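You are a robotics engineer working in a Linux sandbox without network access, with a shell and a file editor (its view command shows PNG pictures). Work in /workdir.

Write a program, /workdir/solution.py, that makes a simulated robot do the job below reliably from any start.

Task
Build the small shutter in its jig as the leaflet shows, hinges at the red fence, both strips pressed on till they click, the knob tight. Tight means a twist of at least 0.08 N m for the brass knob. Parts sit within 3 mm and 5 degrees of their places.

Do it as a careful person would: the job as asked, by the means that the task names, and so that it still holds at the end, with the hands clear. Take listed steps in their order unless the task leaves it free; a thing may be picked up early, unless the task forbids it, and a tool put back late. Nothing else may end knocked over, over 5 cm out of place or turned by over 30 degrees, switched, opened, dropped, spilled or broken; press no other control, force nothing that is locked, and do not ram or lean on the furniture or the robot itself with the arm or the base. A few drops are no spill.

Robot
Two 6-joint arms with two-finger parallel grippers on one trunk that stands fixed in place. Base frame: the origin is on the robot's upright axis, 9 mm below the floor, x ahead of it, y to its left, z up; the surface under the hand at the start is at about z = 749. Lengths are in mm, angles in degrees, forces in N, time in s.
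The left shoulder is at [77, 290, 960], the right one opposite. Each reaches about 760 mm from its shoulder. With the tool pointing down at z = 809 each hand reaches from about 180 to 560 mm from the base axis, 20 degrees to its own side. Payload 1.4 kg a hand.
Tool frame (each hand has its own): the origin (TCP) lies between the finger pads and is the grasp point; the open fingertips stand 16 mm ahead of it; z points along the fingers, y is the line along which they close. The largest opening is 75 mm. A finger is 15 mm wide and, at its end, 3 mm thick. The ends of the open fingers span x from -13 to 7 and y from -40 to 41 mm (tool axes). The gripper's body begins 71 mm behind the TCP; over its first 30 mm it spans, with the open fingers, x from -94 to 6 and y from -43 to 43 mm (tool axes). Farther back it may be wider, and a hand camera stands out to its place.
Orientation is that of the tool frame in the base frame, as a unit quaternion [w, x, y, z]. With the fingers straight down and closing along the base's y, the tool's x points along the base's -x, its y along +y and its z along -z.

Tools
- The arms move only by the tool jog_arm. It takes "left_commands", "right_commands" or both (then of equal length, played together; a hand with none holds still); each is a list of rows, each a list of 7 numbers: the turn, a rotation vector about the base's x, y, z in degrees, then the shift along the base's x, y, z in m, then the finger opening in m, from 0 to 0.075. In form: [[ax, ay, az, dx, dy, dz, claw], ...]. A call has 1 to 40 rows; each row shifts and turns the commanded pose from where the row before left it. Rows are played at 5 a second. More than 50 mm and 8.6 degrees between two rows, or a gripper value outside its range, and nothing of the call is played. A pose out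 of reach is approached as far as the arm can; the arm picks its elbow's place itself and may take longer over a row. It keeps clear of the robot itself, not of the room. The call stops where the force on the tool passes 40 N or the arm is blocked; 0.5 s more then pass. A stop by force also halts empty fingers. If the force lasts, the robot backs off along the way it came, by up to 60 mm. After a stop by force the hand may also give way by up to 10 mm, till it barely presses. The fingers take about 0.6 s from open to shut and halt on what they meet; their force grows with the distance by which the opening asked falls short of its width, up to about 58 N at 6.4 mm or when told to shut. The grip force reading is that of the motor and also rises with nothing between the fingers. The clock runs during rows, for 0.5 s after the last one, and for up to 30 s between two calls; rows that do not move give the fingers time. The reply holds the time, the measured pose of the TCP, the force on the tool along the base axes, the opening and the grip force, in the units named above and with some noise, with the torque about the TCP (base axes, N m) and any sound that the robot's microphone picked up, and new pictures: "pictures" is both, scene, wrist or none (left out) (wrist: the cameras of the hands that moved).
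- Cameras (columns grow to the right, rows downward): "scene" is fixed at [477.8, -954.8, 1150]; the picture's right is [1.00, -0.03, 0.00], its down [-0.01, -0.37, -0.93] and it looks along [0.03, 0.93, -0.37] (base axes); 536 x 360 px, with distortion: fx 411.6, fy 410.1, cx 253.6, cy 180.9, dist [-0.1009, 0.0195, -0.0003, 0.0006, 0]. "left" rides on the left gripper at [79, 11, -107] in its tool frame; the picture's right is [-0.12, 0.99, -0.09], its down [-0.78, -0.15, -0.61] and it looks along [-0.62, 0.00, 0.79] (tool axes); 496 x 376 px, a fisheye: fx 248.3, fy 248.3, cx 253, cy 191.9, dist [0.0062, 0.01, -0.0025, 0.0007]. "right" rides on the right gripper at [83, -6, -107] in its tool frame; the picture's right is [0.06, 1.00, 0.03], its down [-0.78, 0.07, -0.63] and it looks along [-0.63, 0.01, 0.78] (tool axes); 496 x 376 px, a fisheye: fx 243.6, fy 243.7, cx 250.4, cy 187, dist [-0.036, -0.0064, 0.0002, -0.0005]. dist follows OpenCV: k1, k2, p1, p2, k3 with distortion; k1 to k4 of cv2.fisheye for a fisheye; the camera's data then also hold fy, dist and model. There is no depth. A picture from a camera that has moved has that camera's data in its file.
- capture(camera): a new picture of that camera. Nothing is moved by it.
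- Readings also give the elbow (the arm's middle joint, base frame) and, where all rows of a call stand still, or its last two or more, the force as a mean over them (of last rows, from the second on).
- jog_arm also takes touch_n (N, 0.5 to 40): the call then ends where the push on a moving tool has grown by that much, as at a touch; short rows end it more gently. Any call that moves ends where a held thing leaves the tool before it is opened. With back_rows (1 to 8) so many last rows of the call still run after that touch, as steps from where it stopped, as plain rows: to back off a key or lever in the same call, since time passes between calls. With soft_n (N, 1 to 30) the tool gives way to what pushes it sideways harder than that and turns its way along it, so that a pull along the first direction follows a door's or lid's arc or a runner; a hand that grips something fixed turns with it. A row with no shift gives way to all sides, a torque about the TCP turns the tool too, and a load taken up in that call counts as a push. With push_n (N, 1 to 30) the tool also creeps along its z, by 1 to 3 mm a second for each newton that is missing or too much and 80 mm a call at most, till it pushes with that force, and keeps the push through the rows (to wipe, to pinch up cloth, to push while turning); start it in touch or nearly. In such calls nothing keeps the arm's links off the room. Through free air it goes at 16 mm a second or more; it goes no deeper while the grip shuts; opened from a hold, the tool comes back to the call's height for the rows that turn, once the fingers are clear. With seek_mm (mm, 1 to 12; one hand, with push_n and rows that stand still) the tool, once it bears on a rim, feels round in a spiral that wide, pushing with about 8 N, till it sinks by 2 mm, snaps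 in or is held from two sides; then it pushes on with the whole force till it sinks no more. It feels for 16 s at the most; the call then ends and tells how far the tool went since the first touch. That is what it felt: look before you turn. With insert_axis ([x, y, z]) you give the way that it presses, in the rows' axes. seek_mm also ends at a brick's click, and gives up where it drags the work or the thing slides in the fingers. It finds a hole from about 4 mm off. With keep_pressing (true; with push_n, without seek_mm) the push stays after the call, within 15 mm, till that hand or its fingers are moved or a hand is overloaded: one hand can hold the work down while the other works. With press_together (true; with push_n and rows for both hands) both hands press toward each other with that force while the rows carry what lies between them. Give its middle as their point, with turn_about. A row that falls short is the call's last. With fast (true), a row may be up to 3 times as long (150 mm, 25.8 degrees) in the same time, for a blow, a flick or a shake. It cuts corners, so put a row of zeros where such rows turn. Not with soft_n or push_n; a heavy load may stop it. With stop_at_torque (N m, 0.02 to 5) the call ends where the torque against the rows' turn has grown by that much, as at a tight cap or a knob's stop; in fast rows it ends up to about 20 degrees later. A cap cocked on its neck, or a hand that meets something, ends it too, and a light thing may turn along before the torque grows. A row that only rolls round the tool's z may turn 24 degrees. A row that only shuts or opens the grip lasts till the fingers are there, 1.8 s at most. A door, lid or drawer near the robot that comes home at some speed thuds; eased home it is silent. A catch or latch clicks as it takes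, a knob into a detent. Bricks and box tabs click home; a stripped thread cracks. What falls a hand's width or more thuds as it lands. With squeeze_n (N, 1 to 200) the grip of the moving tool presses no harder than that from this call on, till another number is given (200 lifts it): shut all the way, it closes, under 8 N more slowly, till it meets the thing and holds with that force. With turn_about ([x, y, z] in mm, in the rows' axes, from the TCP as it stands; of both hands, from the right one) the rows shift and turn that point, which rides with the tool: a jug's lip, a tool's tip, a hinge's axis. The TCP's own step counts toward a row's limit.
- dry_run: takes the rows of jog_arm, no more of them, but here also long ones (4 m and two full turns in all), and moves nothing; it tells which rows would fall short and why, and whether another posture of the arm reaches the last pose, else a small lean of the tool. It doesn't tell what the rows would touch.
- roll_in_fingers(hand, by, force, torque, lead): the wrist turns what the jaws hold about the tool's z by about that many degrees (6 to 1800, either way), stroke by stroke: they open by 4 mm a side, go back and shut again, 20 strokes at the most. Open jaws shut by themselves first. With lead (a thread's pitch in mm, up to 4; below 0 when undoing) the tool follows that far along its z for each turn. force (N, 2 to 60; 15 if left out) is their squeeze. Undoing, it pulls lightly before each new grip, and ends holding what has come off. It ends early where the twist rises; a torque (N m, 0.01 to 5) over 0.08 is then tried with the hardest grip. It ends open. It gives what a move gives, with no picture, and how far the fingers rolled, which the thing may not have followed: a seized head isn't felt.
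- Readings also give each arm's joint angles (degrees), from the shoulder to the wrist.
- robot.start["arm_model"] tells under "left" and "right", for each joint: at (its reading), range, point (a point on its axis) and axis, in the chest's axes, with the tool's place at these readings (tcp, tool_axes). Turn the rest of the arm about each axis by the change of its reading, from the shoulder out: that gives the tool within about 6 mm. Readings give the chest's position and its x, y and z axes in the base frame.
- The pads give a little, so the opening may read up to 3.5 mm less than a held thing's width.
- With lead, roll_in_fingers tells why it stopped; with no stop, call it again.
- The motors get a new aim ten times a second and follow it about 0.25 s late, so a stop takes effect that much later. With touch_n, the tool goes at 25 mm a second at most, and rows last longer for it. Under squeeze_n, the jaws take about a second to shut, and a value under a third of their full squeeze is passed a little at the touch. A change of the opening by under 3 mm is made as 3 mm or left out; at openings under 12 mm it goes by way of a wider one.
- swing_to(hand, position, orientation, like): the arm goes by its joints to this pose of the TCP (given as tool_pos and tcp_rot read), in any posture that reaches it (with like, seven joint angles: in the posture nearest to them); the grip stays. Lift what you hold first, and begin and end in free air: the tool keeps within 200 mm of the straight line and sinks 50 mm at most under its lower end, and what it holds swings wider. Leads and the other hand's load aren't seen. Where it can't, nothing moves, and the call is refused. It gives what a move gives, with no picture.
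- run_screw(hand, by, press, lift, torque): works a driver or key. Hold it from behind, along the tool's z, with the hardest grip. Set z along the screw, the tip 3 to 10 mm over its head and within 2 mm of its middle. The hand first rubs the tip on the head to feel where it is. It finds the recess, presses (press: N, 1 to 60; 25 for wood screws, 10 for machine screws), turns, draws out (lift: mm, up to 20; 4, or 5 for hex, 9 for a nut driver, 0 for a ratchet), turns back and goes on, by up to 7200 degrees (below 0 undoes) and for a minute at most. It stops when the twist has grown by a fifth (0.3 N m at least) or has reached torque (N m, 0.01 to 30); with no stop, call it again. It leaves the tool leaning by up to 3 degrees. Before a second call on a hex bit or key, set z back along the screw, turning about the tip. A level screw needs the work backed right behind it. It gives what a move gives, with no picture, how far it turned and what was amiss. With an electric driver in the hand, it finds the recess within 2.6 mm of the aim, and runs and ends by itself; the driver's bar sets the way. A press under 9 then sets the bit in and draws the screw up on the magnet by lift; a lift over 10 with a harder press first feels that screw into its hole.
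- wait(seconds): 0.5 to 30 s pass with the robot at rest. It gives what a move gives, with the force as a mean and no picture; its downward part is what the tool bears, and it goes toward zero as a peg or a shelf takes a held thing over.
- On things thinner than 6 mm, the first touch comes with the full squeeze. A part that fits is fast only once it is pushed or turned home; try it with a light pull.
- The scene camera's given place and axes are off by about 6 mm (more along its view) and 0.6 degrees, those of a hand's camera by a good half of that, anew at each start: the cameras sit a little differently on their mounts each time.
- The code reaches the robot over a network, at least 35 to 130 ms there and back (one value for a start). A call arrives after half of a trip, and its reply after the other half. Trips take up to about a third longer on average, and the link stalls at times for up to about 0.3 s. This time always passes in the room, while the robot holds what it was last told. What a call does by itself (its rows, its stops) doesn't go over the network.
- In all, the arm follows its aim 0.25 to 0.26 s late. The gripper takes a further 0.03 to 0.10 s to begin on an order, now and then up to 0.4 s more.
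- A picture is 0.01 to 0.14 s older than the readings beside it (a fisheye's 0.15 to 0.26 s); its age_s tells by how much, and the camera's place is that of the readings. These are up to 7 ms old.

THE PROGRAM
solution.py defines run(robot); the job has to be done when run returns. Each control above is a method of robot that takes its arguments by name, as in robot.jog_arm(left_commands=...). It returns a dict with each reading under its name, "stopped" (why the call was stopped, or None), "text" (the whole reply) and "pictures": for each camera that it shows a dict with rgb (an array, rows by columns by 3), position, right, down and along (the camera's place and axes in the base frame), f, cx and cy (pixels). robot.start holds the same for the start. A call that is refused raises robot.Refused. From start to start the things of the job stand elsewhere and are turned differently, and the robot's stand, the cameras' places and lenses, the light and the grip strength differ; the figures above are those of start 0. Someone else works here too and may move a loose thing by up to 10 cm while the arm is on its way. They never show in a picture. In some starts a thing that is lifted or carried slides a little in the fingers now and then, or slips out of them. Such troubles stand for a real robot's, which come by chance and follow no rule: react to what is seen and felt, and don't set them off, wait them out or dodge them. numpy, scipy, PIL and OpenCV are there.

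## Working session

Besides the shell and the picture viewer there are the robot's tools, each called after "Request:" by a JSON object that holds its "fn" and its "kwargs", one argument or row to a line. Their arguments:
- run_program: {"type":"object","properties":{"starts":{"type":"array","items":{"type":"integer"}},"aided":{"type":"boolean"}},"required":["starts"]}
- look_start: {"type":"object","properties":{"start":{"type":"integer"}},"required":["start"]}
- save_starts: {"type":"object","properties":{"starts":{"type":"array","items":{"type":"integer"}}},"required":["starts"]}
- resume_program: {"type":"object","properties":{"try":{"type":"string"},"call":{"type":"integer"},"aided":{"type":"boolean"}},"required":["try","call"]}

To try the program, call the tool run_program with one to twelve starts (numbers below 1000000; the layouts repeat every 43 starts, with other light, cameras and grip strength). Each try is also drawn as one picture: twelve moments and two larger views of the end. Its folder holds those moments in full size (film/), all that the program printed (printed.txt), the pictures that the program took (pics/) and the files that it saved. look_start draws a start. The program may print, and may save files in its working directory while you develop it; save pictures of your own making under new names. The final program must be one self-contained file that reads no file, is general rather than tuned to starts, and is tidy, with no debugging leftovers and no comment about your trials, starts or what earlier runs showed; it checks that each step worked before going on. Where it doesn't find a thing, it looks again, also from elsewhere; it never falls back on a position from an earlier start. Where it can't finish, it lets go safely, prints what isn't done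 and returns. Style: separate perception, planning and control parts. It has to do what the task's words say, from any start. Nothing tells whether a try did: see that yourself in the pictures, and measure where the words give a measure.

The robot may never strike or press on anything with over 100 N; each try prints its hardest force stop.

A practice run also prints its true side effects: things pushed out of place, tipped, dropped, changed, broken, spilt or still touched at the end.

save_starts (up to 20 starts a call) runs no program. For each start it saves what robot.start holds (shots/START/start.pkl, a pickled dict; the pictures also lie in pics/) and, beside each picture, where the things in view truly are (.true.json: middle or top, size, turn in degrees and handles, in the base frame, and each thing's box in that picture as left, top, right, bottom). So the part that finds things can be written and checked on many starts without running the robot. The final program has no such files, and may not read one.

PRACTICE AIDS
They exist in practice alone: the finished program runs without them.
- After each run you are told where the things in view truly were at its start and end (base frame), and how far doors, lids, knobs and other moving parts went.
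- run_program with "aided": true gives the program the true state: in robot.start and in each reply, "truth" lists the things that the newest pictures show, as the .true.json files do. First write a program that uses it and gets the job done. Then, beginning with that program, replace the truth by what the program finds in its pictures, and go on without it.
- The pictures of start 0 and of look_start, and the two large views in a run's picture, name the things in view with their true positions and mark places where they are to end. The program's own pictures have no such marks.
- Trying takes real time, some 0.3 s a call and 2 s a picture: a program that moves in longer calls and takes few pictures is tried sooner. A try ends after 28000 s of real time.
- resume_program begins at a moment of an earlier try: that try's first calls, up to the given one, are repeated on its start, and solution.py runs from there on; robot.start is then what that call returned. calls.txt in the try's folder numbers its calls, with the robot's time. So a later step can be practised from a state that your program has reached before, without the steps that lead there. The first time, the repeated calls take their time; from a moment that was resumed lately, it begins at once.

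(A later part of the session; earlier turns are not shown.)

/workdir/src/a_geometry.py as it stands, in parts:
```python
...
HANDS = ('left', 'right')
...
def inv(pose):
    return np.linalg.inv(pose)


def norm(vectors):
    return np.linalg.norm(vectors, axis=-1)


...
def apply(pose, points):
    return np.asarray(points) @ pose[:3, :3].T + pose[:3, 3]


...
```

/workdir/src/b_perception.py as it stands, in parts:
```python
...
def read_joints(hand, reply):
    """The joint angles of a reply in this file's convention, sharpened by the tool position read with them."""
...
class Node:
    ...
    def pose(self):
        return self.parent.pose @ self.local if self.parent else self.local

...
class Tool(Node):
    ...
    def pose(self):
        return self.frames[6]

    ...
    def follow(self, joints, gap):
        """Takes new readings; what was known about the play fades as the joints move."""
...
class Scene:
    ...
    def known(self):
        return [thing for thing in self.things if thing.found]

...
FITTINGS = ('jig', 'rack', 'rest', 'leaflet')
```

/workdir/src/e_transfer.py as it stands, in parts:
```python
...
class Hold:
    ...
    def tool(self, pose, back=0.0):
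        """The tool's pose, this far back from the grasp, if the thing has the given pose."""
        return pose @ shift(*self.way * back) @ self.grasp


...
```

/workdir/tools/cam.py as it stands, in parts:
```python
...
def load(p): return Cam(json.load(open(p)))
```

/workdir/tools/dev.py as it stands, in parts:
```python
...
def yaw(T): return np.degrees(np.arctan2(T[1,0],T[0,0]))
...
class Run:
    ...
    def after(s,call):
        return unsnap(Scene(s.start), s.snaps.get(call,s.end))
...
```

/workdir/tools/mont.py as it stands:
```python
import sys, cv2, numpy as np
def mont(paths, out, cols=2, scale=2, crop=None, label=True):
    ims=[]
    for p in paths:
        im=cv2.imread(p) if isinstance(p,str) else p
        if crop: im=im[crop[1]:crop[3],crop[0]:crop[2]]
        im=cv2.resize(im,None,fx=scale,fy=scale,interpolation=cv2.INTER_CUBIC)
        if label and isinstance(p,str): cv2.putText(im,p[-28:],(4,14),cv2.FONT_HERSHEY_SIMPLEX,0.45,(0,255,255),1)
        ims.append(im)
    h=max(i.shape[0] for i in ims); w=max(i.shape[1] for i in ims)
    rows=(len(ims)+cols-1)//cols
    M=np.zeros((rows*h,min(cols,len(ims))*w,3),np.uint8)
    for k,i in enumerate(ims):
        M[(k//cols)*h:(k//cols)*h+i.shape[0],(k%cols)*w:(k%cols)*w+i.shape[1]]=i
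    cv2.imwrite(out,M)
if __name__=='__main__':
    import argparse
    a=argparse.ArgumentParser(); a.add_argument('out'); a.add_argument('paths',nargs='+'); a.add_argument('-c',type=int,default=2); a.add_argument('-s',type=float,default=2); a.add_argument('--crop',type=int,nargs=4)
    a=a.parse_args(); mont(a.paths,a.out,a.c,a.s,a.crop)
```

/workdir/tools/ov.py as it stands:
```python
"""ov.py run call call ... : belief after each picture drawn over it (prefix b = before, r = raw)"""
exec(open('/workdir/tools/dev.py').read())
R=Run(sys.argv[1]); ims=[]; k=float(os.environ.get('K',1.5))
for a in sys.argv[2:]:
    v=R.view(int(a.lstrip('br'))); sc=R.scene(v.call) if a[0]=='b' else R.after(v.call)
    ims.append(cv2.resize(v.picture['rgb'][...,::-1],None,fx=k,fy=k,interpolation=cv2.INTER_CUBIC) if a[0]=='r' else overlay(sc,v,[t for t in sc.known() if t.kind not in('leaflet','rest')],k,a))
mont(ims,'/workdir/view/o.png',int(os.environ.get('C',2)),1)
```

Request:
{"fn": "run_program", "kwargs": {
  "starts": [13,17,18,19,20,21,22,23,24,25,26,27],
  "aided": true
}}

```text
start 13: the program ran to its end; ended at 46 s after 28 calls; force stops 0; side effects: none; picture: runs/034_start13/film.png
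truly, at the start (base frame, mm): hinged stile middle [551.0, -40.0, 766.0], turned 15.0 degrees; studded stile middle [616.0, -142.0, 771.0], turned 12.0 degrees; cross rail middle [502.0, 461.0, 756.0], turned -152.0 degrees; cross rail middle [613.0, 526.0, 756.0], turned -9.0 degrees; louver slat middle [308.0, 596.0, 768.0], turned -71.0 degrees; louver slat middle [312.0, 565.0, 768.0], turned -71.0 degrees; louver slat middle [322.0, 537.0, 768.0], turned -71.0 degrees; louver slat middle [332.0, 508.0, 768.0], turned -71.0 degrees; louver slat middle [342.0, 480.0, 768.0], turned -71.0 degrees; louver slat middle [357.0, 454.0, 768.0], turned -71.0 degrees; louver slat middle [362.0, 423.0, 768.0], turned -71.0 degrees; louver slat middle [372.0, 394.0, 768.0], turned -71.0 degrees; two-hole strip middle [729.0, -273.0, 765.0], turned -180.0 degrees; three-hole strip middle [719.0, -208.0, 765.0], turned -176.0 degrees; brass knob middle [663.0, 41.0, 761.0], turned -22.0 degrees; slat rack middle [337.0, 494.0, 756.0], turned -71.0 degrees
truly, at the end (base frame, mm): hinged stile middle [551.0, -40.0, 766.0], turned 15.0 degrees; studded stile middle [616.0, -142.0, 771.0], turned 12.0 degrees; cross rail middle [502.0, 461.0, 756.0], turned -152.0 degrees; cross rail middle [613.0, 526.0, 756.0], turned -9.0 degrees; louver slat middle [308.0, 596.0, 768.0], turned -71.0 degrees; louver slat middle [312.0, 565.0, 768.0], turned -71.0 degrees; louver slat middle [322.0, 537.0, 768.0], turned -71.0 degrees; louver slat middle [332.0, 508.0, 768.0], turned -71.0 degrees; louver slat middle [342.0, 480.0, 768.0], turned -71.0 degrees; louver slat middle [357.0, 454.0, 768.0], turned -71.0 degrees; louver slat middle [362.0, 423.0, 768.0], turned -71.0 degrees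; louver slat middle [372.0, 394.0, 768.0], turned -71.0 degrees; two-hole strip middle [729.0, -273.0, 765.0], turned -180.0 degrees; three-hole strip middle [719.0, -208.0, 765.0], turned -176.0 degrees; brass knob middle [663.0, 41.0, 761.0], turned -22.0 degrees; strip rest middle [723.0, -243.0, 755.0], turned -78.0 degrees
[] 16 205.0
calls 28 pics 14 cpu 19

start 17: the program ran to its end; ended at 50 s after 28 calls; force stops 0; side effects: none; picture: runs/034_start17/film.png
truly, at the start (base frame, mm): hinged stile middle [373.0, -210.0, 757.0], turned -21.0 degrees; studded stile middle [304.0, -260.0, 761.0], turned -25.0 degrees; cross rail middle [512.0, 310.0, 747.0], turned -22.0 degrees; cross rail middle [778.0, 182.0, 747.0], turned -153.0 degrees; louver slat middle [416.0, 464.0, 759.0], turned -99.0 degrees; louver slat middle [411.0, 435.0, 759.0], turned -99.0 degrees; louver slat middle [406.0, 406.0, 759.0], turned -99.0 degrees; louver slat middle [402.0, 377.0, 759.0], turned -99.0 degrees; louver slat middle [377.0, 352.0, 759.0], turned -100.0 degrees; louver slat middle [392.0, 320.0, 759.0], turned -99.0 degrees; louver slat middle [387.0, 291.0, 759.0], turned -99.0 degrees; louver slat middle [383.0, 262.0, 759.0], turned -99.0 degrees; two-hole strip middle [362.0, -397.0, 755.0], turned 150.0 degrees; three-hole strip middle [338.0, -458.0, 755.0], turned -31.0 degrees; brass knob middle [506.0, -88.0, 752.0], turned -97.0 degrees; slat rack middle [399.0, 363.0, 747.0], turned -99.0 degrees
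truly, at the end (base frame, mm): hinged stile middle [373.0, -210.0, 757.0], turned -21.0 degrees; studded stile middle [304.0, -260.0, 761.0], turned -25.0 degrees; cross rail middle [512.0, 310.0, 747.0], turned -22.0 degrees; cross rail middle [778.0, 182.0, 747.0], turned -153.0 degrees; louver slat middle [416.0, 464.0, 759.0], turned -99.0 degrees; louver slat middle [411.0, 435.0, 759.0], turned -99.0 degrees; louver slat middle [406.0, 406.0, 759.0], turned -99.0 degrees; louver slat middle [402.0, 377.0, 759.0], turned -99.0 degrees; louver slat middle [377.0, 352.0, 759.0], turned -100.0 degrees; louver slat middle [392.0, 320.0, 759.0], turned -99.0 degrees; louver slat middle [387.0, 291.0, 759.0], turned -99.0 degrees; louver slat middle [383.0, 262.0, 759.0], turned -99.0 degrees; two-hole strip middle [362.0, -397.0, 755.0], turned 150.0 degrees; three-hole strip middle [338.0, -458.0, 755.0], turned -31.0 degrees; brass knob middle [506.0, -88.0, 752.0], turned -97.0 degrees; strip rest middle [353.0, -424.0, 746.0], turned -114.0 degrees
[] 16 232.0
calls 28 pics 14 cpu 19

start 18: the program ran to its end; ended at 49 s after 28 calls; force stops 0; side effects: none; picture: runs/034_start18/film.png
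truly, at the start (base frame, mm): hinged stile middle [305.0, -634.0, 766.0], turned 7.0 degrees; studded stile middle [292.0, -385.0, 771.0], turned 178.0 degrees; cross rail middle [466.0, 132.0, 756.0], turned -12.0 degrees; cross rail middle [652.0, 158.0, 756.0], turned -96.0 degrees; louver slat middle [394.0, 303.0, 768.0], turned -111.0 degrees; louver slat middle [371.0, 280.0, 768.0], turned -111.0 degrees; louver slat middle [373.0, 247.0, 768.0], turned -111.0 degrees; louver slat middle [362.0, 219.0, 768.0], turned -111.0 degrees; louver slat middle [352.0, 190.0, 768.0], turned -111.0 degrees; louver slat middle [341.0, 162.0, 768.0], turned -111.0 degrees; louver slat middle [330.0, 134.0, 768.0], turned -111.0 degrees; louver slat middle [320.0, 106.0, 768.0], turned -111.0 degrees; two-hole strip middle [346.0, -477.0, 765.0], turned -13.0 degrees; three-hole strip middle [339.0, -536.0, 765.0], turned 165.0 degrees; brass knob middle [472.0, -335.0, 762.0], turned -1.0 degrees; slat rack middle [357.0, 204.0, 757.0], turned -111.0 degrees
truly, at the end (base frame, mm): hinged stile middle [305.0, -634.0, 766.0], turned 7.0 degrees; studded stile middle [292.0, -385.0, 771.0], turned 178.0 degrees; cross rail middle [466.0, 132.0, 756.0], turned -12.0 degrees; cross rail middle [652.0, 158.0, 756.0], turned -96.0 degrees; louver slat middle [394.0, 303.0, 768.0], turned -111.0 degrees; louver slat middle [371.0, 280.0, 768.0], turned -111.0 degrees; louver slat middle [373.0, 247.0, 768.0], turned -111.0 degrees; louver slat middle [362.0, 219.0, 768.0], turned -111.0 degrees; louver slat middle [352.0, 190.0, 768.0], turned -111.0 degrees; louver slat middle [341.0, 162.0, 768.0], turned -111.0 degrees; louver slat middle [330.0, 134.0, 768.0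], turned -111.0 degrees; louver slat middle [320.0, 106.0, 768.0], turned -111.0 degrees; two-hole strip middle [346.0, -477.0, 765.0], turned -13.0 degrees; three-hole strip middle [339.0, -536.0, 765.0], turned 165.0 degrees; brass knob middle [472.0, -335.0, 762.0], turned -1.0 degrees; slat rack middle [357.0, 204.0, 757.0], turned -111.0 degrees
[] 16 229.0
calls 28 pics 14 cpu 19

start 19: the program ran to its end; ended at 52 s after 28 calls; force stops 0; side effects: none; picture: runs/034_start19/film.png
truly, at the start (base frame, mm): hinged stile middle [391.0, -316.0, 755.0], turned -8.0 degrees; studded stile middle [361.0, -406.0, 760.0], turned -11.0 degrees; cross rail middle [559.0, 139.0, 744.0], turned -26.0 degrees; cross rail middle [618.0, 114.0, 744.0], turned -32.0 degrees; louver slat middle [478.0, 351.0, 757.0], turned -121.0 degrees; louver slat middle [474.0, 318.0, 757.0], turned -121.0 degrees; louver slat middle [459.0, 292.0, 757.0], turned -121.0 degrees; louver slat middle [444.0, 266.0, 757.0], turned -121.0 degrees; louver slat middle [428.0, 240.0, 757.0], turned -121.0 degrees; louver slat middle [413.0, 214.0, 757.0], turned -121.0 degrees; louver slat middle [397.0, 188.0, 757.0], turned -121.0 degrees; louver slat middle [382.0, 162.0, 757.0], turned -121.0 degrees; two-hole strip middle [316.0, -534.0, 752.0], turned 169.0 degrees; three-hole strip middle [332.0, -469.0, 752.0], turned -13.0 degrees; brass knob middle [529.0, -97.0, 750.0], turned -38.0 degrees; slat rack middle [436.0, 253.0, 745.0], turned -121.0 degrees
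truly, at the end (base frame, mm): hinged stile middle [391.0, -316.0, 755.0], turned -8.0 degrees; studded stile middle [361.0, -406.0, 760.0], turned -11.0 degrees; cross rail middle [559.0, 139.0, 744.0], turned -26.0 degrees; cross rail middle [618.0, 114.0, 744.0], turned -32.0 degrees; louver slat middle [478.0, 351.0, 757.0], turned -121.0 degrees; louver slat middle [474.0, 318.0, 757.0], turned -121.0 degrees; louver slat middle [459.0, 292.0, 757.0], turned -121.0 degrees; louver slat middle [444.0, 266.0, 757.0], turned -121.0 degrees; louver slat middle [428.0, 240.0, 757.0], turned -121.0 degrees; louver slat middle [413.0, 214.0, 757.0], turned -121.0 degrees; louver slat middle [397.0, 188.0, 757.0], turned -121.0 degrees; louver slat middle [382.0, 162.0, 757.0], turned -121.0 degrees; two-hole strip middle [316.0, -534.0, 752.0], turned 169.0 degrees; three-hole strip middle [332.0, -469.0, 752.0], turned -13.0 degrees; brass knob middle [529.0, -97.0, 750.0], turned -38.0 degrees; slat rack middle [436.0, 253.0, 745.0], turned -121.0 degrees
[] 16 217.0
calls 28 pics 14 cpu 18

start 20: the program ran to its end; ended at 51 s after 28 calls; force stops 0; side effects: none; picture: runs/034_start20/film.png
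truly, at the start (base frame, mm): hinged stile middle [410.0, -247.0, 748.0], turned 4.0 degrees; studded stile middle [442.0, -177.0, 753.0], turned -1.0 degrees; cross rail middle [480.0, 379.0, 738.0], turned -14.0 degrees; cross rail middle [642.0, 446.0, 738.0], turned 42.0 degrees; louver slat middle [317.0, 532.0, 750.0], turned -83.0 degrees; louver slat middle [320.0, 502.0, 750.0], turned -83.0 degrees; louver slat middle [324.0, 472.0, 750.0], turned -83.0 degrees; louver slat middle [328.0, 442.0, 750.0], turned -83.0 degrees; louver slat middle [326.0, 411.0, 750.0], turned -82.0 degrees; louver slat middle [336.0, 382.0, 750.0], turned -83.0 degrees; louver slat middle [339.0, 353.0, 750.0], turned -83.0 degrees; louver slat middle [343.0, 323.0, 750.0], turned -83.0 degrees; two-hole strip middle [512.0, -345.0, 747.0], turned -6.0 degrees; three-hole strip middle [516.0, -404.0, 747.0], turned 173.0 degrees; brass knob middle [532.0, -68.0, 743.0], turned 150.0 degrees; slat rack middle [330.0, 427.0, 738.0], turned -83.0 degrees
truly, at the end (base frame, mm): hinged stile middle [410.0, -247.0, 748.0], turned 4.0 degrees; studded stile middle [442.0, -177.0, 753.0], turned -1.0 degrees; cross rail middle [480.0, 379.0, 738.0], turned -14.0 degrees; cross rail middle [642.0, 446.0, 738.0], turned 42.0 degrees; louver slat middle [317.0, 532.0, 750.0], turned -83.0 degrees; louver slat middle [320.0, 502.0, 750.0], turned -83.0 degrees; louver slat middle [324.0, 472.0, 750.0], turned -83.0 degrees; louver slat middle [328.0, 442.0, 750.0], turned -83.0 degrees; louver slat middle [326.0, 411.0, 750.0], turned -82.0 degrees; louver slat middle [336.0, 382.0, 750.0], turned -83.0 degrees; louver slat middle [339.0, 353.0, 750.0], turned -83.0 degrees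; louver slat middle [343.0, 323.0, 750.0], turned -83.0 degrees; two-hole strip middle [512.0, -345.0, 747.0], turned -6.0 degrees; three-hole strip middle [516.0, -404.0, 747.0], turned 173.0 degrees; brass knob middle [532.0, -68.0, 743.0], turned 150.0 degrees; slat rack middle [330.0, 427.0, 738.0], turned -83.0 degrees
[] 16 234.0
calls 28 pics 14 cpu 19

start 21: the program ran to its end; ended at 46 s after 28 calls; force stops 0; side effects: none; picture: runs/034_start21/film.png
truly, at the start (base frame, mm): hinged stile middle [668.0, -156.0, 761.0], turned -158.0 degrees; studded stile middle [549.0, -109.0, 766.0], turned 21.0 degrees; cross rail middle [508.0, 376.0, 751.0], turned 9.0 degrees; cross rail middle [655.0, 468.0, 751.0], turned 50.0 degrees; louver slat middle [328.0, 545.0, 763.0], turned -73.0 degrees; louver slat middle [337.0, 517.0, 763.0], turned -73.0 degrees; louver slat middle [345.0, 489.0, 763.0], turned -73.0 degrees; louver slat middle [346.0, 457.0, 763.0], turned -73.0 degrees; louver slat middle [362.0, 432.0, 763.0], turned -73.0 degrees; louver slat middle [371.0, 404.0, 763.0], turned -73.0 degrees; louver slat middle [379.0, 375.0, 763.0], turned -73.0 degrees; louver slat middle [388.0, 347.0, 763.0], turned -73.0 degrees; two-hole strip middle [585.0, -302.0, 759.0], turned 21.0 degrees; three-hole strip middle [604.0, -363.0, 759.0], turned -166.0 degrees; brass knob middle [685.0, 138.0, 756.0], turned -144.0 degrees; slat rack middle [358.0, 446.0, 751.0], turned -73.0 degrees
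truly, at the end (base frame, mm): hinged stile middle [668.0, -156.0, 761.0], turned -158.0 degrees; studded stile middle [549.0, -109.0, 766.0], turned 21.0 degrees; cross rail middle [508.0, 376.0, 751.0], turned 9.0 degrees; cross rail middle [655.0, 468.0, 751.0], turned 50.0 degrees; louver slat middle [328.0, 545.0, 763.0], turned -73.0 degrees; louver slat middle [337.0, 517.0, 763.0], turned -73.0 degrees; louver slat middle [345.0, 489.0, 763.0], turned -73.0 degrees; louver slat middle [346.0, 457.0, 763.0], turned -73.0 degrees; louver slat middle [362.0, 432.0, 763.0], turned -73.0 degrees; louver slat middle [371.0, 404.0, 763.0], turned -73.0 degrees; louver slat middle [379.0, 375.0, 763.0], turned -73.0 degrees; louver slat middle [388.0, 347.0, 763.0], turned -73.0 degrees; two-hole strip middle [585.0, -302.0, 759.0], turned 21.0 degrees; three-hole strip middle [604.0, -363.0, 759.0], turned -166.0 degrees; brass knob middle [685.0, 138.0, 756.0], turned -144.0 degrees; strip rest middle [594.0, -331.0, 749.0], turned -67.0 degrees
[] 16 224.0
calls 28 pics 14 cpu 19

start 22: the program ran to its end; ended at 41 s after 28 calls; force stops 0; side effects: none; picture: runs/034_start22/film.png
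truly, at the start (base frame, mm): hinged stile middle [554.0, -238.0, 751.0], turned 7.0 degrees; studded stile middle [499.0, -162.0, 756.0], turned 19.0 degrees; cross rail middle [367.0, 602.0, 741.0], turned -109.0 degrees; cross rail middle [760.0, 442.0, 741.0], turned -82.0 degrees; louver slat middle [406.0, 481.0, 753.0], turned -71.0 degrees; louver slat middle [415.0, 453.0, 753.0], turned -71.0 degrees; louver slat middle [425.0, 426.0, 753.0], turned -71.0 degrees; louver slat middle [434.0, 398.0, 753.0], turned -71.0 degrees; louver slat middle [437.0, 368.0, 753.0], turned -72.0 degrees; louver slat middle [453.0, 343.0, 753.0], turned -71.0 degrees; louver slat middle [466.0, 317.0, 753.0], turned -72.0 degrees; louver slat middle [471.0, 288.0, 753.0], turned -71.0 degrees; two-hole strip middle [549.0, -332.0, 751.0], turned -165.0 degrees; three-hole strip middle [557.0, -395.0, 751.0], turned -168.0 degrees; brass knob middle [621.0, 3.0, 747.0], turned -44.0 degrees; slat rack middle [439.0, 384.0, 742.0], turned -71.0 degrees
truly, at the end (base frame, mm): hinged stile middle [554.0, -238.0, 751.0], turned 7.0 degrees; studded stile middle [499.0, -162.0, 756.0], turned 19.0 degrees; cross rail middle [367.0, 602.0, 741.0], turned -109.0 degrees; cross rail middle [760.0, 442.0, 741.0], turned -82.0 degrees; louver slat middle [406.0, 481.0, 753.0], turned -71.0 degrees; louver slat middle [415.0, 453.0, 753.0], turned -71.0 degrees; louver slat middle [425.0, 426.0, 753.0], turned -71.0 degrees; louver slat middle [434.0, 398.0, 753.0], turned -71.0 degrees; louver slat middle [437.0, 368.0, 753.0], turned -72.0 degrees; louver slat middle [453.0, 343.0, 753.0], turned -71.0 degrees; louver slat middle [466.0, 317.0, 753.0], turned -72.0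 degrees; louver slat middle [471.0, 288.0, 753.0], turned -71.0 degrees; two-hole strip middle [549.0, -332.0, 751.0], turned -165.0 degrees; three-hole strip middle [557.0, -395.0, 751.0], turned -168.0 degrees; brass knob middle [621.0, 3.0, 747.0], turned -44.0 degrees; strip rest middle [554.0, -362.0, 741.0], turned -83.0 degrees
[] 16 221.0
calls 28 pics 14 cpu 18

start 23: the program ran to its end; ended at 55 s after 28 calls; force stops 0; side effects: none; picture: runs/034_start23/film.png
truly, at the start (base frame, mm): hinged stile middle [520.0, -471.0, 758.0], turned 8.0 degrees; studded stile middle [532.0, -389.0, 762.0], turned -6.0 degrees; cross rail middle [568.0, 185.0, 748.0], turned -10.0 degrees; cross rail middle [652.0, 256.0, 748.0], turned -173.0 degrees; louver slat middle [403.0, 249.0, 760.0], turned -76.0 degrees; louver slat middle [410.0, 220.0, 760.0], turned -76.0 degrees; louver slat middle [418.0, 192.0, 760.0], turned -76.0 degrees; louver slat middle [425.0, 163.0, 760.0], turned -76.0 degrees; louver slat middle [432.0, 134.0, 760.0], turned -76.0 degrees; louver slat middle [439.0, 106.0, 760.0], turned -76.0 degrees; louver slat middle [446.0, 77.0, 760.0], turned -76.0 degrees; louver slat middle [454.0, 49.0, 760.0], turned -76.0 degrees; two-hole strip middle [497.0, -637.0, 756.0], turned 170.0 degrees; three-hole strip middle [508.0, -579.0, 756.0], turned -10.0 degrees; brass knob middle [596.0, -290.0, 753.0], turned -14.0 degrees; slat rack middle [428.0, 149.0, 748.0], turned -76.0 degrees
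truly, at the end (base frame, mm): hinged stile middle [520.0, -471.0, 758.0], turned 8.0 degrees; studded stile middle [532.0, -389.0, 762.0], turned -6.0 degrees; cross rail middle [568.0, 185.0, 748.0], turned -10.0 degrees; cross rail middle [652.0, 256.0, 748.0], turned -173.0 degrees; louver slat middle [403.0, 249.0, 760.0], turned -76.0 degrees; louver slat middle [410.0, 220.0, 760.0], turned -76.0 degrees; louver slat middle [418.0, 192.0, 760.0], turned -76.0 degrees; louver slat middle [425.0, 163.0, 760.0], turned -76.0 degrees; louver slat middle [432.0, 134.0, 760.0], turned -76.0 degrees; louver slat middle [439.0, 106.0, 760.0], turned -76.0 degrees; louver slat middle [446.0, 77.0, 760.0], turned -76.0 degrees; louver slat middle [454.0, 49.0, 760.0], turned -76.0 degrees; two-hole strip middle [497.0, -637.0, 756.0], turned 170.0 degrees; three-hole strip middle [508.0, -579.0, 756.0], turned -10.0 degrees; brass knob middle [596.0, -290.0, 753.0], turned -14.0 degrees; slat rack middle [428.0, 149.0, 748.0], turned -76.0 degrees
[] 16 236.0
calls 28 pics 14 cpu 19

start 24: the program ran to its end; ended at 51 s after 28 calls; force stops 0; side effects: none; picture: runs/034_start24/film.png
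truly, at the start (base frame, mm): hinged stile middle [416.0, -293.0, 756.0], turned -10.0 degrees; studded stile middle [399.0, -367.0, 761.0], turned -9.0 degrees; cross rail middle [511.0, 229.0, 746.0], turned -179.0 degrees; cross rail middle [641.0, 318.0, 746.0], turned -19.0 degrees; louver slat middle [380.0, 363.0, 758.0], turned -100.0 degrees; louver slat middle [375.0, 333.0, 758.0], turned -100.0 degrees; louver slat middle [370.0, 304.0, 758.0], turned -100.0 degrees; louver slat middle [365.0, 274.0, 758.0], turned -100.0 degrees; louver slat middle [359.0, 245.0, 758.0], turned -100.0 degrees; louver slat middle [354.0, 215.0, 758.0], turned -100.0 degrees; louver slat middle [349.0, 186.0, 758.0], turned -100.0 degrees; louver slat middle [344.0, 156.0, 758.0], turned -100.0 degrees; two-hole strip middle [371.0, -461.0, 756.0], turned 171.0 degrees; three-hole strip middle [358.0, -526.0, 756.0], turned -4.0 degrees; brass knob middle [548.0, -186.0, 752.0], turned 123.0 degrees; strip rest middle [365.0, -495.0, 745.0], turned -93.0 degrees
truly, at the end (base frame, mm): hinged stile middle [416.0, -293.0, 756.0], turned -10.0 degrees; studded stile middle [399.0, -367.0, 761.0], turned -9.0 degrees; cross rail middle [511.0, 229.0, 746.0], turned -179.0 degrees; cross rail middle [641.0, 318.0, 746.0], turned -19.0 degrees; louver slat middle [380.0, 363.0, 758.0], turned -100.0 degrees; louver slat middle [375.0, 333.0, 758.0], turned -100.0 degrees; louver slat middle [370.0, 304.0, 758.0], turned -100.0 degrees; louver slat middle [365.0, 274.0, 758.0], turned -100.0 degrees; louver slat middle [359.0, 245.0, 758.0], turned -100.0 degrees; louver slat middle [354.0, 215.0, 758.0], turned -100.0 degrees; louver slat middle [349.0, 186.0, 758.0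], turned -100.0 degrees; louver slat middle [344.0, 156.0, 758.0], turned -100.0 degrees; two-hole strip middle [371.0, -461.0, 756.0], turned 171.0 degrees; three-hole strip middle [358.0, -526.0, 756.0], turned -4.0 degrees; brass knob middle [548.0, -186.0, 752.0], turned 123.0 degrees; strip rest middle [365.0, -495.0, 745.0], turned -93.0 degrees
[] 16 223.0
calls 28 pics 14 cpu 20

start 25: the program ran to its end; ended at 44 s after 28 calls; force stops 0; side effects: none; picture: runs/034_start25/film.png
truly, at the start (base frame, mm): hinged stile middle [465.0, -324.0, 753.0], turned -4.0 degrees; studded stile middle [449.0, -246.0, 758.0], turned 5.0 degrees; cross rail middle [544.0, 233.0, 743.0], turned 4.0 degrees; cross rail middle [711.0, 263.0, 743.0], turned 155.0 degrees; louver slat middle [428.0, 391.0, 755.0], turned -90.0 degrees; louver slat middle [422.0, 362.0, 755.0], turned -90.0 degrees; louver slat middle [428.0, 331.0, 755.0], turned -90.0 degrees; louver slat middle [428.0, 300.0, 755.0], turned -90.0 degrees; louver slat middle [416.0, 270.0, 755.0], turned -90.0 degrees; louver slat middle [429.0, 240.0, 755.0], turned -90.0 degrees; louver slat middle [429.0, 209.0, 755.0], turned -90.0 degrees; louver slat middle [429.0, 179.0, 755.0], turned -90.0 degrees; two-hole strip middle [430.0, -445.0, 752.0], turned -160.0 degrees; three-hole strip middle [444.0, -509.0, 752.0], turned 12.0 degrees; brass knob middle [584.0, -98.0, 748.0], turned -134.0 degrees; slat rack middle [428.0, 285.0, 743.0], turned -90.0 degrees
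truly, at the end (base frame, mm): hinged stile middle [465.0, -324.0, 753.0], turned -4.0 degrees; studded stile middle [449.0, -246.0, 758.0], turned 5.0 degrees; cross rail middle [544.0, 233.0, 743.0], turned 4.0 degrees; cross rail middle [711.0, 263.0, 743.0], turned 155.0 degrees; louver slat middle [428.0, 391.0, 755.0], turned -90.0 degrees; louver slat middle [422.0, 362.0, 755.0], turned -90.0 degrees; louver slat middle [428.0, 331.0, 755.0], turned -90.0 degrees; louver slat middle [428.0, 300.0, 755.0], turned -90.0 degrees; louver slat middle [416.0, 270.0, 755.0], turned -90.0 degrees; louver slat middle [429.0, 240.0, 755.0], turned -90.0 degrees; louver slat middle [429.0, 209.0, 755.0], turned -90.0 degrees; louver slat middle [429.0, 179.0, 755.0], turned -90.0 degrees; two-hole strip middle [430.0, -445.0, 752.0], turned -160.0 degrees; three-hole strip middle [444.0, -509.0, 752.0], turned 12.0 degrees; brass knob middle [584.0, -98.0, 748.0], turned -134.0 degrees; strip rest middle [441.0, -476.0, 742.0], turned -79.0 degrees
[] 16 225.0
calls 28 pics 14 cpu 19

start 26: the program ran to its end; ended at 51 s after 28 calls; force stops 0; side effects: none; picture: runs/034_start26/film.png
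truly, at the start (base frame, mm): hinged stile middle [336.0, -237.0, 748.0], turned 179.0 degrees; studded stile middle [309.0, -322.0, 753.0], turned -3.0 degrees; cross rail middle [511.0, 258.0, 738.0], turned 6.0 degrees; cross rail middle [626.0, 359.0, 738.0], turned 128.0 degrees; louver slat middle [362.0, 463.0, 750.0], turned -95.0 degrees; louver slat middle [372.0, 432.0, 750.0], turned -95.0 degrees; louver slat middle [357.0, 403.0, 750.0], turned -95.0 degrees; louver slat middle [354.0, 373.0, 750.0], turned -95.0 degrees; louver slat middle [351.0, 343.0, 750.0], turned -95.0 degrees; louver slat middle [349.0, 313.0, 750.0], turned -95.0 degrees; louver slat middle [346.0, 283.0, 750.0], turned -95.0 degrees; louver slat middle [344.0, 252.0, 750.0], turned -95.0 degrees; two-hole strip middle [287.0, -502.0, 747.0], turned 149.0 degrees; three-hole strip middle [316.0, -449.0, 747.0], turned -29.0 degrees; brass knob middle [517.0, -16.0, 743.0], turned 161.0 degrees; slat rack middle [353.0, 358.0, 739.0], turned -95.0 degrees
truly, at the end (base frame, mm): hinged stile middle [336.0, -237.0, 748.0], turned 179.0 degrees; studded stile middle [309.0, -322.0, 753.0], turned -3.0 degrees; cross rail middle [511.0, 258.0, 738.0], turned 6.0 degrees; cross rail middle [626.0, 359.0, 738.0], turned 128.0 degrees; louver slat middle [362.0, 463.0, 750.0], turned -95.0 degrees; louver slat middle [372.0, 432.0, 750.0], turned -95.0 degrees; louver slat middle [357.0, 403.0, 750.0], turned -95.0 degrees; louver slat middle [354.0, 373.0, 750.0], turned -95.0 degrees; louver slat middle [351.0, 343.0, 750.0], turned -95.0 degrees; louver slat middle [349.0, 313.0, 750.0], turned -95.0 degrees; louver slat middle [346.0, 283.0, 750.0], turned -95.0 degrees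; louver slat middle [344.0, 252.0, 750.0], turned -95.0 degrees; two-hole strip middle [287.0, -502.0, 747.0], turned 149.0 degrees; three-hole strip middle [316.0, -449.0, 747.0], turned -29.0 degrees; brass knob middle [517.0, -16.0, 743.0], turned 161.0 degrees; shutter leaflet middle [674.0, -154.0, 860.0], turned -98.0 degrees
[] 16 213.0
calls 28 pics 14 cpu 19

start 27: the program ran to its end; ended at 48 s after 28 calls; force stops 0; side effects: none; picture: runs/034_start27/film.png
truly, at the start (base frame, mm): hinged stile middle [453.0, -447.0, 756.0], turned 159.0 degrees; studded stile middle [475.0, -368.0, 761.0], turned 153.0 degrees; cross rail middle [647.0, 308.0, 746.0], turned -35.0 degrees; cross rail middle [673.0, -2.0, 746.0], turned 165.0 degrees; louver slat middle [476.0, 308.0, 758.0], turned -92.0 degrees; louver slat middle [475.0, 277.0, 758.0], turned -92.0 degrees; louver slat middle [467.0, 247.0, 758.0], turned -92.0 degrees; louver slat middle [473.0, 216.0, 758.0], turned -92.0 degrees; louver slat middle [471.0, 186.0, 758.0], turned -92.0 degrees; louver slat middle [470.0, 156.0, 758.0], turned -92.0 degrees; louver slat middle [469.0, 125.0, 758.0], turned -92.0 degrees; louver slat middle [468.0, 95.0, 758.0], turned -92.0 degrees; two-hole strip middle [439.0, -609.0, 755.0], turned -19.0 degrees; three-hole strip middle [466.0, -548.0, 755.0], turned 168.0 degrees; brass knob middle [678.0, -313.0, 751.0], turned 16.0 degrees; slat rack middle [472.0, 201.0, 747.0], turned -92.0 degrees
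truly, at the end (base frame, mm): hinged stile middle [453.0, -447.0, 756.0], turned 159.0 degrees; studded stile middle [475.0, -368.0, 761.0], turned 153.0 degrees; cross rail middle [647.0, 308.0, 746.0], turned -35.0 degrees; cross rail middle [673.0, -2.0, 746.0], turned 165.0 degrees; louver slat middle [476.0, 308.0, 758.0], turned -92.0 degrees; louver slat middle [475.0, 277.0, 758.0], turned -92.0 degrees; louver slat middle [467.0, 247.0, 758.0], turned -92.0 degrees; louver slat middle [473.0, 216.0, 758.0], turned -92.0 degrees; louver slat middle [471.0, 186.0, 758.0], turned -92.0 degrees; louver slat middle [470.0, 156.0, 758.0], turned -92.0 degrees; louver slat middle [469.0, 125.0, 758.0], turned -92.0 degrees; louver slat middle [468.0, 95.0, 758.0], turned -92.0 degrees; two-hole strip middle [439.0, -609.0, 755.0], turned -19.0 degrees; three-hole strip middle [466.0, -548.0, 755.0], turned 168.0 degrees; brass knob middle [678.0, -313.0, 751.0], turned 16.0 degrees; slat rack middle [472.0, 201.0, 747.0], turned -92.0 degrees
[] 16 227.0
calls 28 pics 14 cpu 18
```

```bash
cd /workdir && grep -h "dragged" runs/02[68]_*/trace.txt | cut -c1-150 | head -12; awk -F'|' '$1>=178 && $1<=205' runs/028_start15/trace.txt | grep -v fixed | cut -c1-150 | head -40; cat tools/tr.py; python3 tools/tr.py 028_start15 "cross rail" 178 260
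```

```text
117|232 !dragged [-142.31   85.54   -0.  ] [-156.8    85.86  -15.99] [-0.3, -0.4, 2.4]
172|361 !dragged [-75.77  86.1   -0.  ] [-78.29  86.24  -2.16] [1.7, -1.2, 4.3]
130|308 !dragged [-40.96 164.84  -0.  ] [-40.92 167.67   0.1 ] [-0.6, -1.3, 3.6]
186|424 !dragged [-79.86 100.14  -0.  ] [-87.11  94.56 -13.55] [1.2, -2.0, 1.5]
205|465 !dragged [-79.74 100.24  -0.  ] [-87.33  95.45 -13.57] [1.7, -2.2, 1.6]
224|508 !dragged [-74.51 135.5   -0.  ] [-82.25 135.52 -16.08] [1.3, -1.4, 1.0]
243|553 !dragged [-74.94 135.26  -0.  ] [-83.84 135.04 -16.31] [0.0, -0.9, 1.7]
262|601 !dragged [-75.39 135.01  -0.  ] [-83.79 135.01 -16.  ] [-0.2, -1.2, 0.9]
281|646 !dragged [-75.83 134.77  -0.  ] [-84.65 135.87 -15.97] [0.3, -1.5, 1.0]
300|690 !dragged [-76.14 150.92  -0.  ] [-84.92 146.37 -14.25] [0.5, -1.5, 2.1]
320|737 !dragged [-78.28 133.36  -0.  ] [-86.64 134.54 -16.03] [2.5, -0.6, 1.1]
339|783 !dragged [-94.45 118.93  -0.  ] [-102.04  114.33  -12.99] [0.6, -2.2, 1.7]
178|400 sight cross rail [123. 109.  39.  38.] [-0.11 -0.23 -0.08  0.02  0.04 -0.01]
178|400 sight cross rail [119. 109.  38.  36.] [ 0.04 -0.   -0.82  0.1   0.2  -0.05]
178|400 sits left cross rail [123. 109.  39.  38.] [-0.1 -0.2 -0.  -0.1 -0.2 -0.2]
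178|400 moves [None]
181|410 sight cross rail [81. 80. 52. 51.] [ 0.32  1.01  0.   -0.    0.01  0.05]
181|410 sight cross rail [81. 80. 52. 51.] [ 0.66  1.27 -0.   -0.    0.01  0.12]
182|413 settle left 57.00 [0.66 0.13 0.41] -0.35
183|413 sight cross rail [76. 71. 46. 41.] [-0.1  -0.43  0.02 -0.01  0.03 -0.02]
183|413 sight cross rail [76. 73. 46. 41.] [-0.17 -0.6   0.02 -0.02  0.04 -0.02]
186|424 !dragged [-79.86 100.14  -0.  ] [-87.11  94.56 -13.55] [1.2, -2.0, 1.5]
187|426 moves [None]
189|431 sight cross rail [78.  0. 31.  1.] [ 0.  0.  0.  0. -0. -0.]
189|431 sight cross rail [78.  0. 31.  0.] [ 0.  0.  0.  0. -0. -0.]
189|431 !trouble the cross rail isn't where it should be
198|443 guess cross rail [747.3  162.68 746.79] [242.   237.91 139.   126.11] 0.96 192.57
198|443 !search cross rail True [747.3  162.68 746.79]
198|443 moves [None]
200|451 sight cross rail [81. 80. 51. 49.] [ 0.89 -0.4   0.   -0.    0.01  0.05]
200|451 sight cross rail [81. 81. 51. 49.] [ 1.19 -0.44  0.01 -0.    0.01  0.08]
201|454 settle left 58.00 [ 1.19 -2.42 -1.24] -0.41
202|454 sight cross rail [75. 68. 43. 36.] [-0.77 -0.63 -0.   -0.01  0.01 -0.05]
202|454 sight cross rail [75. 69. 43. 37.] [-1.12 -0.79 -0.01 -0.01  0.02 -0.11]
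205|465 !dragged [-79.74 100.24  -0.  ] [-87.33  95.45 -13.57] [1.7, -2.2, 1.6]
"""tr.py run name [a b]: truth of a thing over the calls"""
import sys,pickle,glob
d=pickle.load(open(sorted(glob.glob(f'/workdir/runs/*{sys.argv[1]}'))[-1]+'/log.pkl','rb')); last=None
a,b=(int(sys.argv[3]),int(sys.argv[4])) if len(sys.argv)>3 else (0,1e9)
for i,c in enumerate(d['calls'],1):
    x=[(t['centre'],t.get('yaw'),t.get('tilt')) for t in c[2].get('truth',[]) if sys.argv[2] in t['name']]
    if x and x!=last and a<=i<=b: print(i,[y for y in x if not last or y not in last])
    last=x or last
186 [([743.0, 184.0, 745.0], -177.0, 0)]
224 [([741.0, 186.0, 745.0], -177.0, 0)]
243 [([739.0, 189.0, 745.0], -176.0, 0)]
```

```bash
cd /workdir && cat > /tmp/g.py <<'E'
exec(open('/workdir/tools/dev.py').read())
for name,c in (('028_start15',183),('028_start15',221),('026_start4',114),('028_start10',169),('028_start12',127)):
    R=Run(name); sc=R.after(c); h=[k for k in HANDS if k+'_commands' in R.calls[c][1]][0]; tool=sc.tools[h]
    t=min([t for t in sc.known() if t.kind not in FITTINGS],key=lambda t:norm(t.pose[:3,3]-tool.pose[:3,3])); print(name,t.kind,t.pose[:3,3],yaw(t.pose))
    for k in range(c,c+3):
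        r=R.calls[k][2]; tool.follow(read_joints(h,r),0); L=inv(t.pose)@tool.pose
        print('  ',k+1,tool.joints.round(),apply(L,[0,0,16]).round(1),'up in tool',tool.pose[2,:3].round(2),r[h+'_contact_force'])
E
python3 /tmp/g.py; python3 tools/tr.py 026_start4 "cross rail" 110 125;  python3 tools/tr.py 028_start10 "cross rail" 165 180; rm -f view/o.png; K=1.3 C=2 python3 tools/ov.py 028_start15 183 189
```

```text
028_start15 cross rail [749.66 163.17 746.8 ] 90.52002232921481
   184 [-8. 74. 55. -2.  7. 59.] [28.8 -0.7 12.1] up in tool [-0.47  0.67 -0.57] [-5.4, 0.9, 1.6]
   185 [-8. 74. 55. -2.  7. 59.] [29.7  0.5 10.3] up in tool [-0.47  0.67 -0.57] [-2.8, 1.3, 3.9]
   186 [  2.  57.  94. -21.  15.  65.] [126.3  86.7  -3.4] up in tool [-0.48  0.64 -0.6 ] [1.2, -2.0, 1.5]
028_start15 cross rail [746.77 163.37 746.73] 91.29088764172404
   222 [ -2.  75.  62. -12.   7. -89.] [30.4 -0.9 12.4] up in tool [ 0.04 -0.84 -0.54] [-1.0, 0.8, 0.3]
   223 [ -2.  75.  63. -12.   6. -89.] [31.   1.6  7.9] up in tool [ 0.04 -0.83 -0.55] [-1.3, 0.5, 3.2]
   224 [ 14.  63.  90. -24.  19. -79.] [168.6  79.6  -6.2] up in tool [ 0.04 -0.81 -0.58] [1.3, -1.4, 1.0]
026_start4 cross rail [721.91 122.84 749.75] 108.64051411085707
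   115 [-15.  66.  66.  -2. -19. -88.] [25.9 -1.2 12.2] up in tool [-0.25 -0.72 -0.65] [-1.5, 0.4, 0.1]
   116 [-15.  67.  67.  -2. -19. -88.] [26.7  1.4  7.8] up in tool [-0.25 -0.71 -0.66] [-1.3, 0.3, 3.6]
   117 [ -8.  43. 122. -32. -13. -83.] [157.4 121.8  -6.5] up in tool [-0.25 -0.67 -0.7 ] [-0.3, -0.4, 2.4]
028_start10 cross rail [676.22 204.3  755.82] 63.62363815837603
   170 [-14.  57.  75.  17. -21. -96.] [-45.3   0.2  13.5] up in tool [-0.16 -0.58 -0.8 ] [-2.2, 0.3, 0.4]
   171 [-14.  58.  75.  17. -21. -95.] [-46.    3.8   8.3] up in tool [-0.17 -0.57 -0.81] [1.4, -1.4, 3.5]
   172 [ -5.  42. 107.  -2. -15. -88.] [ -2.8 108.5   8.4] up in tool [-0.16 -0.57 -0.81] [1.7, -1.2, 4.3]
028_start12 slat [389.48 452.4  768.67] 9.454656080358816
   128 [-55.  75.  39.  27. -21. -44.] [ -36.1 -686.1   23.2] up in tool [-0.67 -0.27 -0.69] [2.1, -2.4, -0.9]
   129 [-55.  73.  34.  34. -21. -44.] [ -36.  -685.7   65.1] up in tool [-0.67 -0.26 -0.69] [1.5, -2.8, 0.2]
   130 [-55.  73.  34.  34. -21. -44.] [ -36.1 -685.7   65.1] up in tool [-0.67 -0.26 -0.69] [2.1, -0.7, 0.0]
117 [([625.0, 177.0, 749.0], 23.0, 0)]
172 [([615.0, 278.0, 756.0], 125.0, 0)]
```

View /workdir/view/o.png

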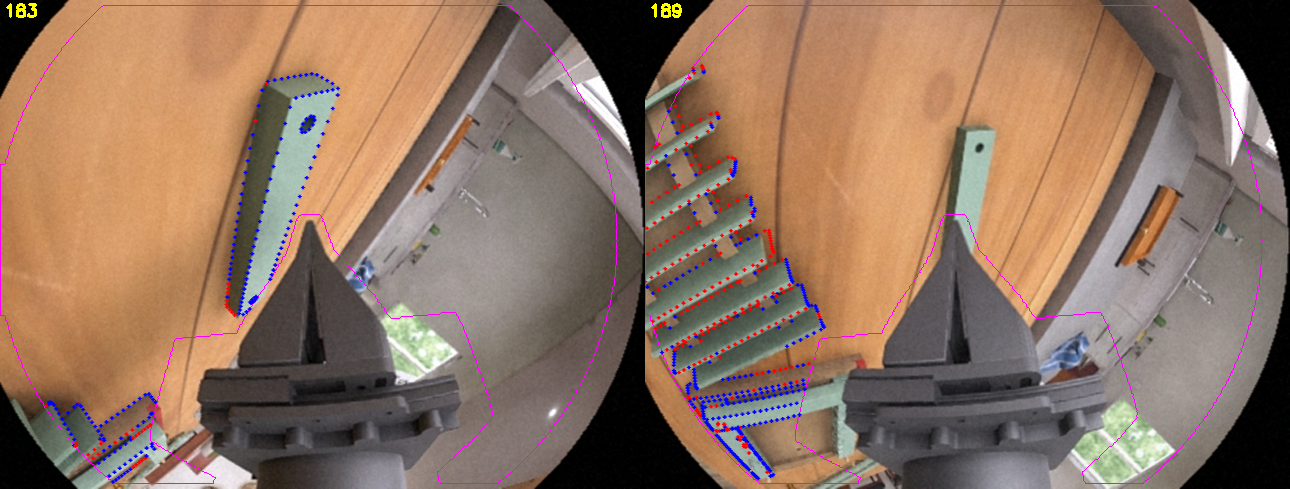

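```bash
cd /workdir; grep -H "search\|left the tool" runs/02[68]_*/trace.txt | grep -v "start15\|stopped left\|stopped right" | cut -c6-110; cat > tools/mv.py <<'E'
"""mv.py RUNNO: things that moved by more than 8 mm while no hand was near"""
import sys,pickle,glob,numpy as np
for r in sorted(glob.glob(f'/workdir/runs/{sys.argv[1]}*')):
    d=pickle.load(open(r+'/log.pkl','rb')); seen={}; near=[]
    for i,c in enumerate(d['calls'],1):
        near+=[c[2][h+'_tool_pos'] for h in ('left','right') if h+'_tool_pos' in c[2] and c[2][h+'_finger_gap']<60]
        for t in c[2].get('truth',[]):
            L=seen.setdefault(t['name'],[]); p=np.array(t['centre'])
            if i>28 and L and min(np.linalg.norm(p-q) for q in L)>8 and (not near or min(np.linalg.norm(p-q) for q in near[-6:])>t['size'][0]/2+t['size'][1]/2+20): print(r[-11:],i,t['name'],min(L,key=lambda q:np.linalg.norm(p-q)),'->',p,t.get('yaw'),t.get('tilt'))
            if not L or min(np.linalg.norm(p-q) for q in L)>1: L.append(p)
E
python3 tools/mv.py 026;  python3 tools/mv.py 028; python3 tools/tr.py 026_start6 "studded" 88 100; python3 tools/tr.py 028_start11 "rail" 125 135
```

```text
026_start5/trace.txt:149|311 !search cross rail True [538.34 511.68 745.52]
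026_start6/trace.txt:39|81 !search studded stile True [ 486.46 -299.24  767.31]
026_start6/trace.txt:93|194 !reply jog_arm {'stopped': 'stopped in row 4 (left hand): the held thing left
026_start6/trace.txt:102|211 !search studded stile True [ 426.65 -229.26  765.07]
028_start10/trace.txt:183|387 !search cross rail True [623.4  264.85 756.08]
028_start11/trace.txt:130|277 !reply jog_arm {'stopped': 'stopped in row 7 (left hand): the held thing le
028_start11/trace.txt:139|292 !search cross rail True [522.73 354.73 753.89]
028_start11/trace.txt:652|1331 !search two-hole strip False [551.36  68.49 787.92]
028_start11/trace.txt:    return self.survey.search(missing[0])
028_start11/trace.txt:  File "solution.py", line 1950, in search
028_start12/trace.txt:137|311 !search hinged stile True [ 544.81 -241.26  763.81]
028_start12/trace.txt:155|352 !search hinged stile True [ 544.83 -240.98  763.75]
028_start12/trace.txt:176|401 !search hinged stile True [ 545.26 -237.55  763.74]
028_start12/trace.txt:198|452 !search hinged stile True [ 545.14 -237.74  763.8 ]
028_start12/trace.txt:218|499 !search hinged stile True [ 545.29 -236.75  763.82]
028_start12/trace.txt:237|542 !search hinged stile True [ 545.5  -235.75  763.8 ]
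028_start12/trace.txt:257|589 !search hinged stile True [ 545.98 -235.37  763.84]
028_start12/trace.txt:278|637 !search hinged stile True [ 546.35 -234.41  763.82]
028_start12/trace.txt:296|678 !search hinged stile True [ 546.48 -234.94  763.8 ]
028_start12/trace.txt:317|727 !search hinged stile True [ 546.44 -233.32  763.74]
028_start12/trace.txt:337|772 !search hinged stile True [ 546.21 -234.21  763.76]
028_start12/trace.txt:354|812 !search hinged stile True [ 546.66 -233.39  763.75]
028_start14/trace.txt:66|144 !search knob True [673.65  60.17 759.58]
028_start14/trace.txt:186|410 !search cross rail False [  0.     0.   746.37]
028_start14/trace.txt:    return self.survey.search(missing[0])
028_start14/trace.txt:  File "solution.py", line 1950, in search
028_start8/trace.txt:60|120 !search knob False [  0.     0.   736.25]
028_start8/trace.txt:    return self.survey.search(missing[0])
028_start8/trace.txt:  File "solution.py", line 1950, in search
028_start9/trace.txt:238|507 !search slat False [298.39 188.49 759.6 ]
028_start9/trace.txt:    return self.survey.search(missing[0])
028_start9/trace.txt:  File "solution.py", line 1950, in search
/026_start6 30 studded stile [ 406. -289.  772.] -> [ 485. -301.  772.] 0.0 0
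028_start11 130 louver slat [425. 287. 763.] -> [415. 287. 763.] -86.0 0
91 [([436.0, -256.0, 774.0], -16.0, 13)]
92 [([431.0, -249.0, 786.0], -17.0, 11)]
93 [([424.0, -235.0, 772.0], -16.0, 0)]
128 [([533.0, 392.0, 751.0], 5.0, 0)]
129 [([533.0, 392.0, 779.0], 5.0, 0)]
130 [([525.0, 366.0, 751.0], -4.0, 0)]
```

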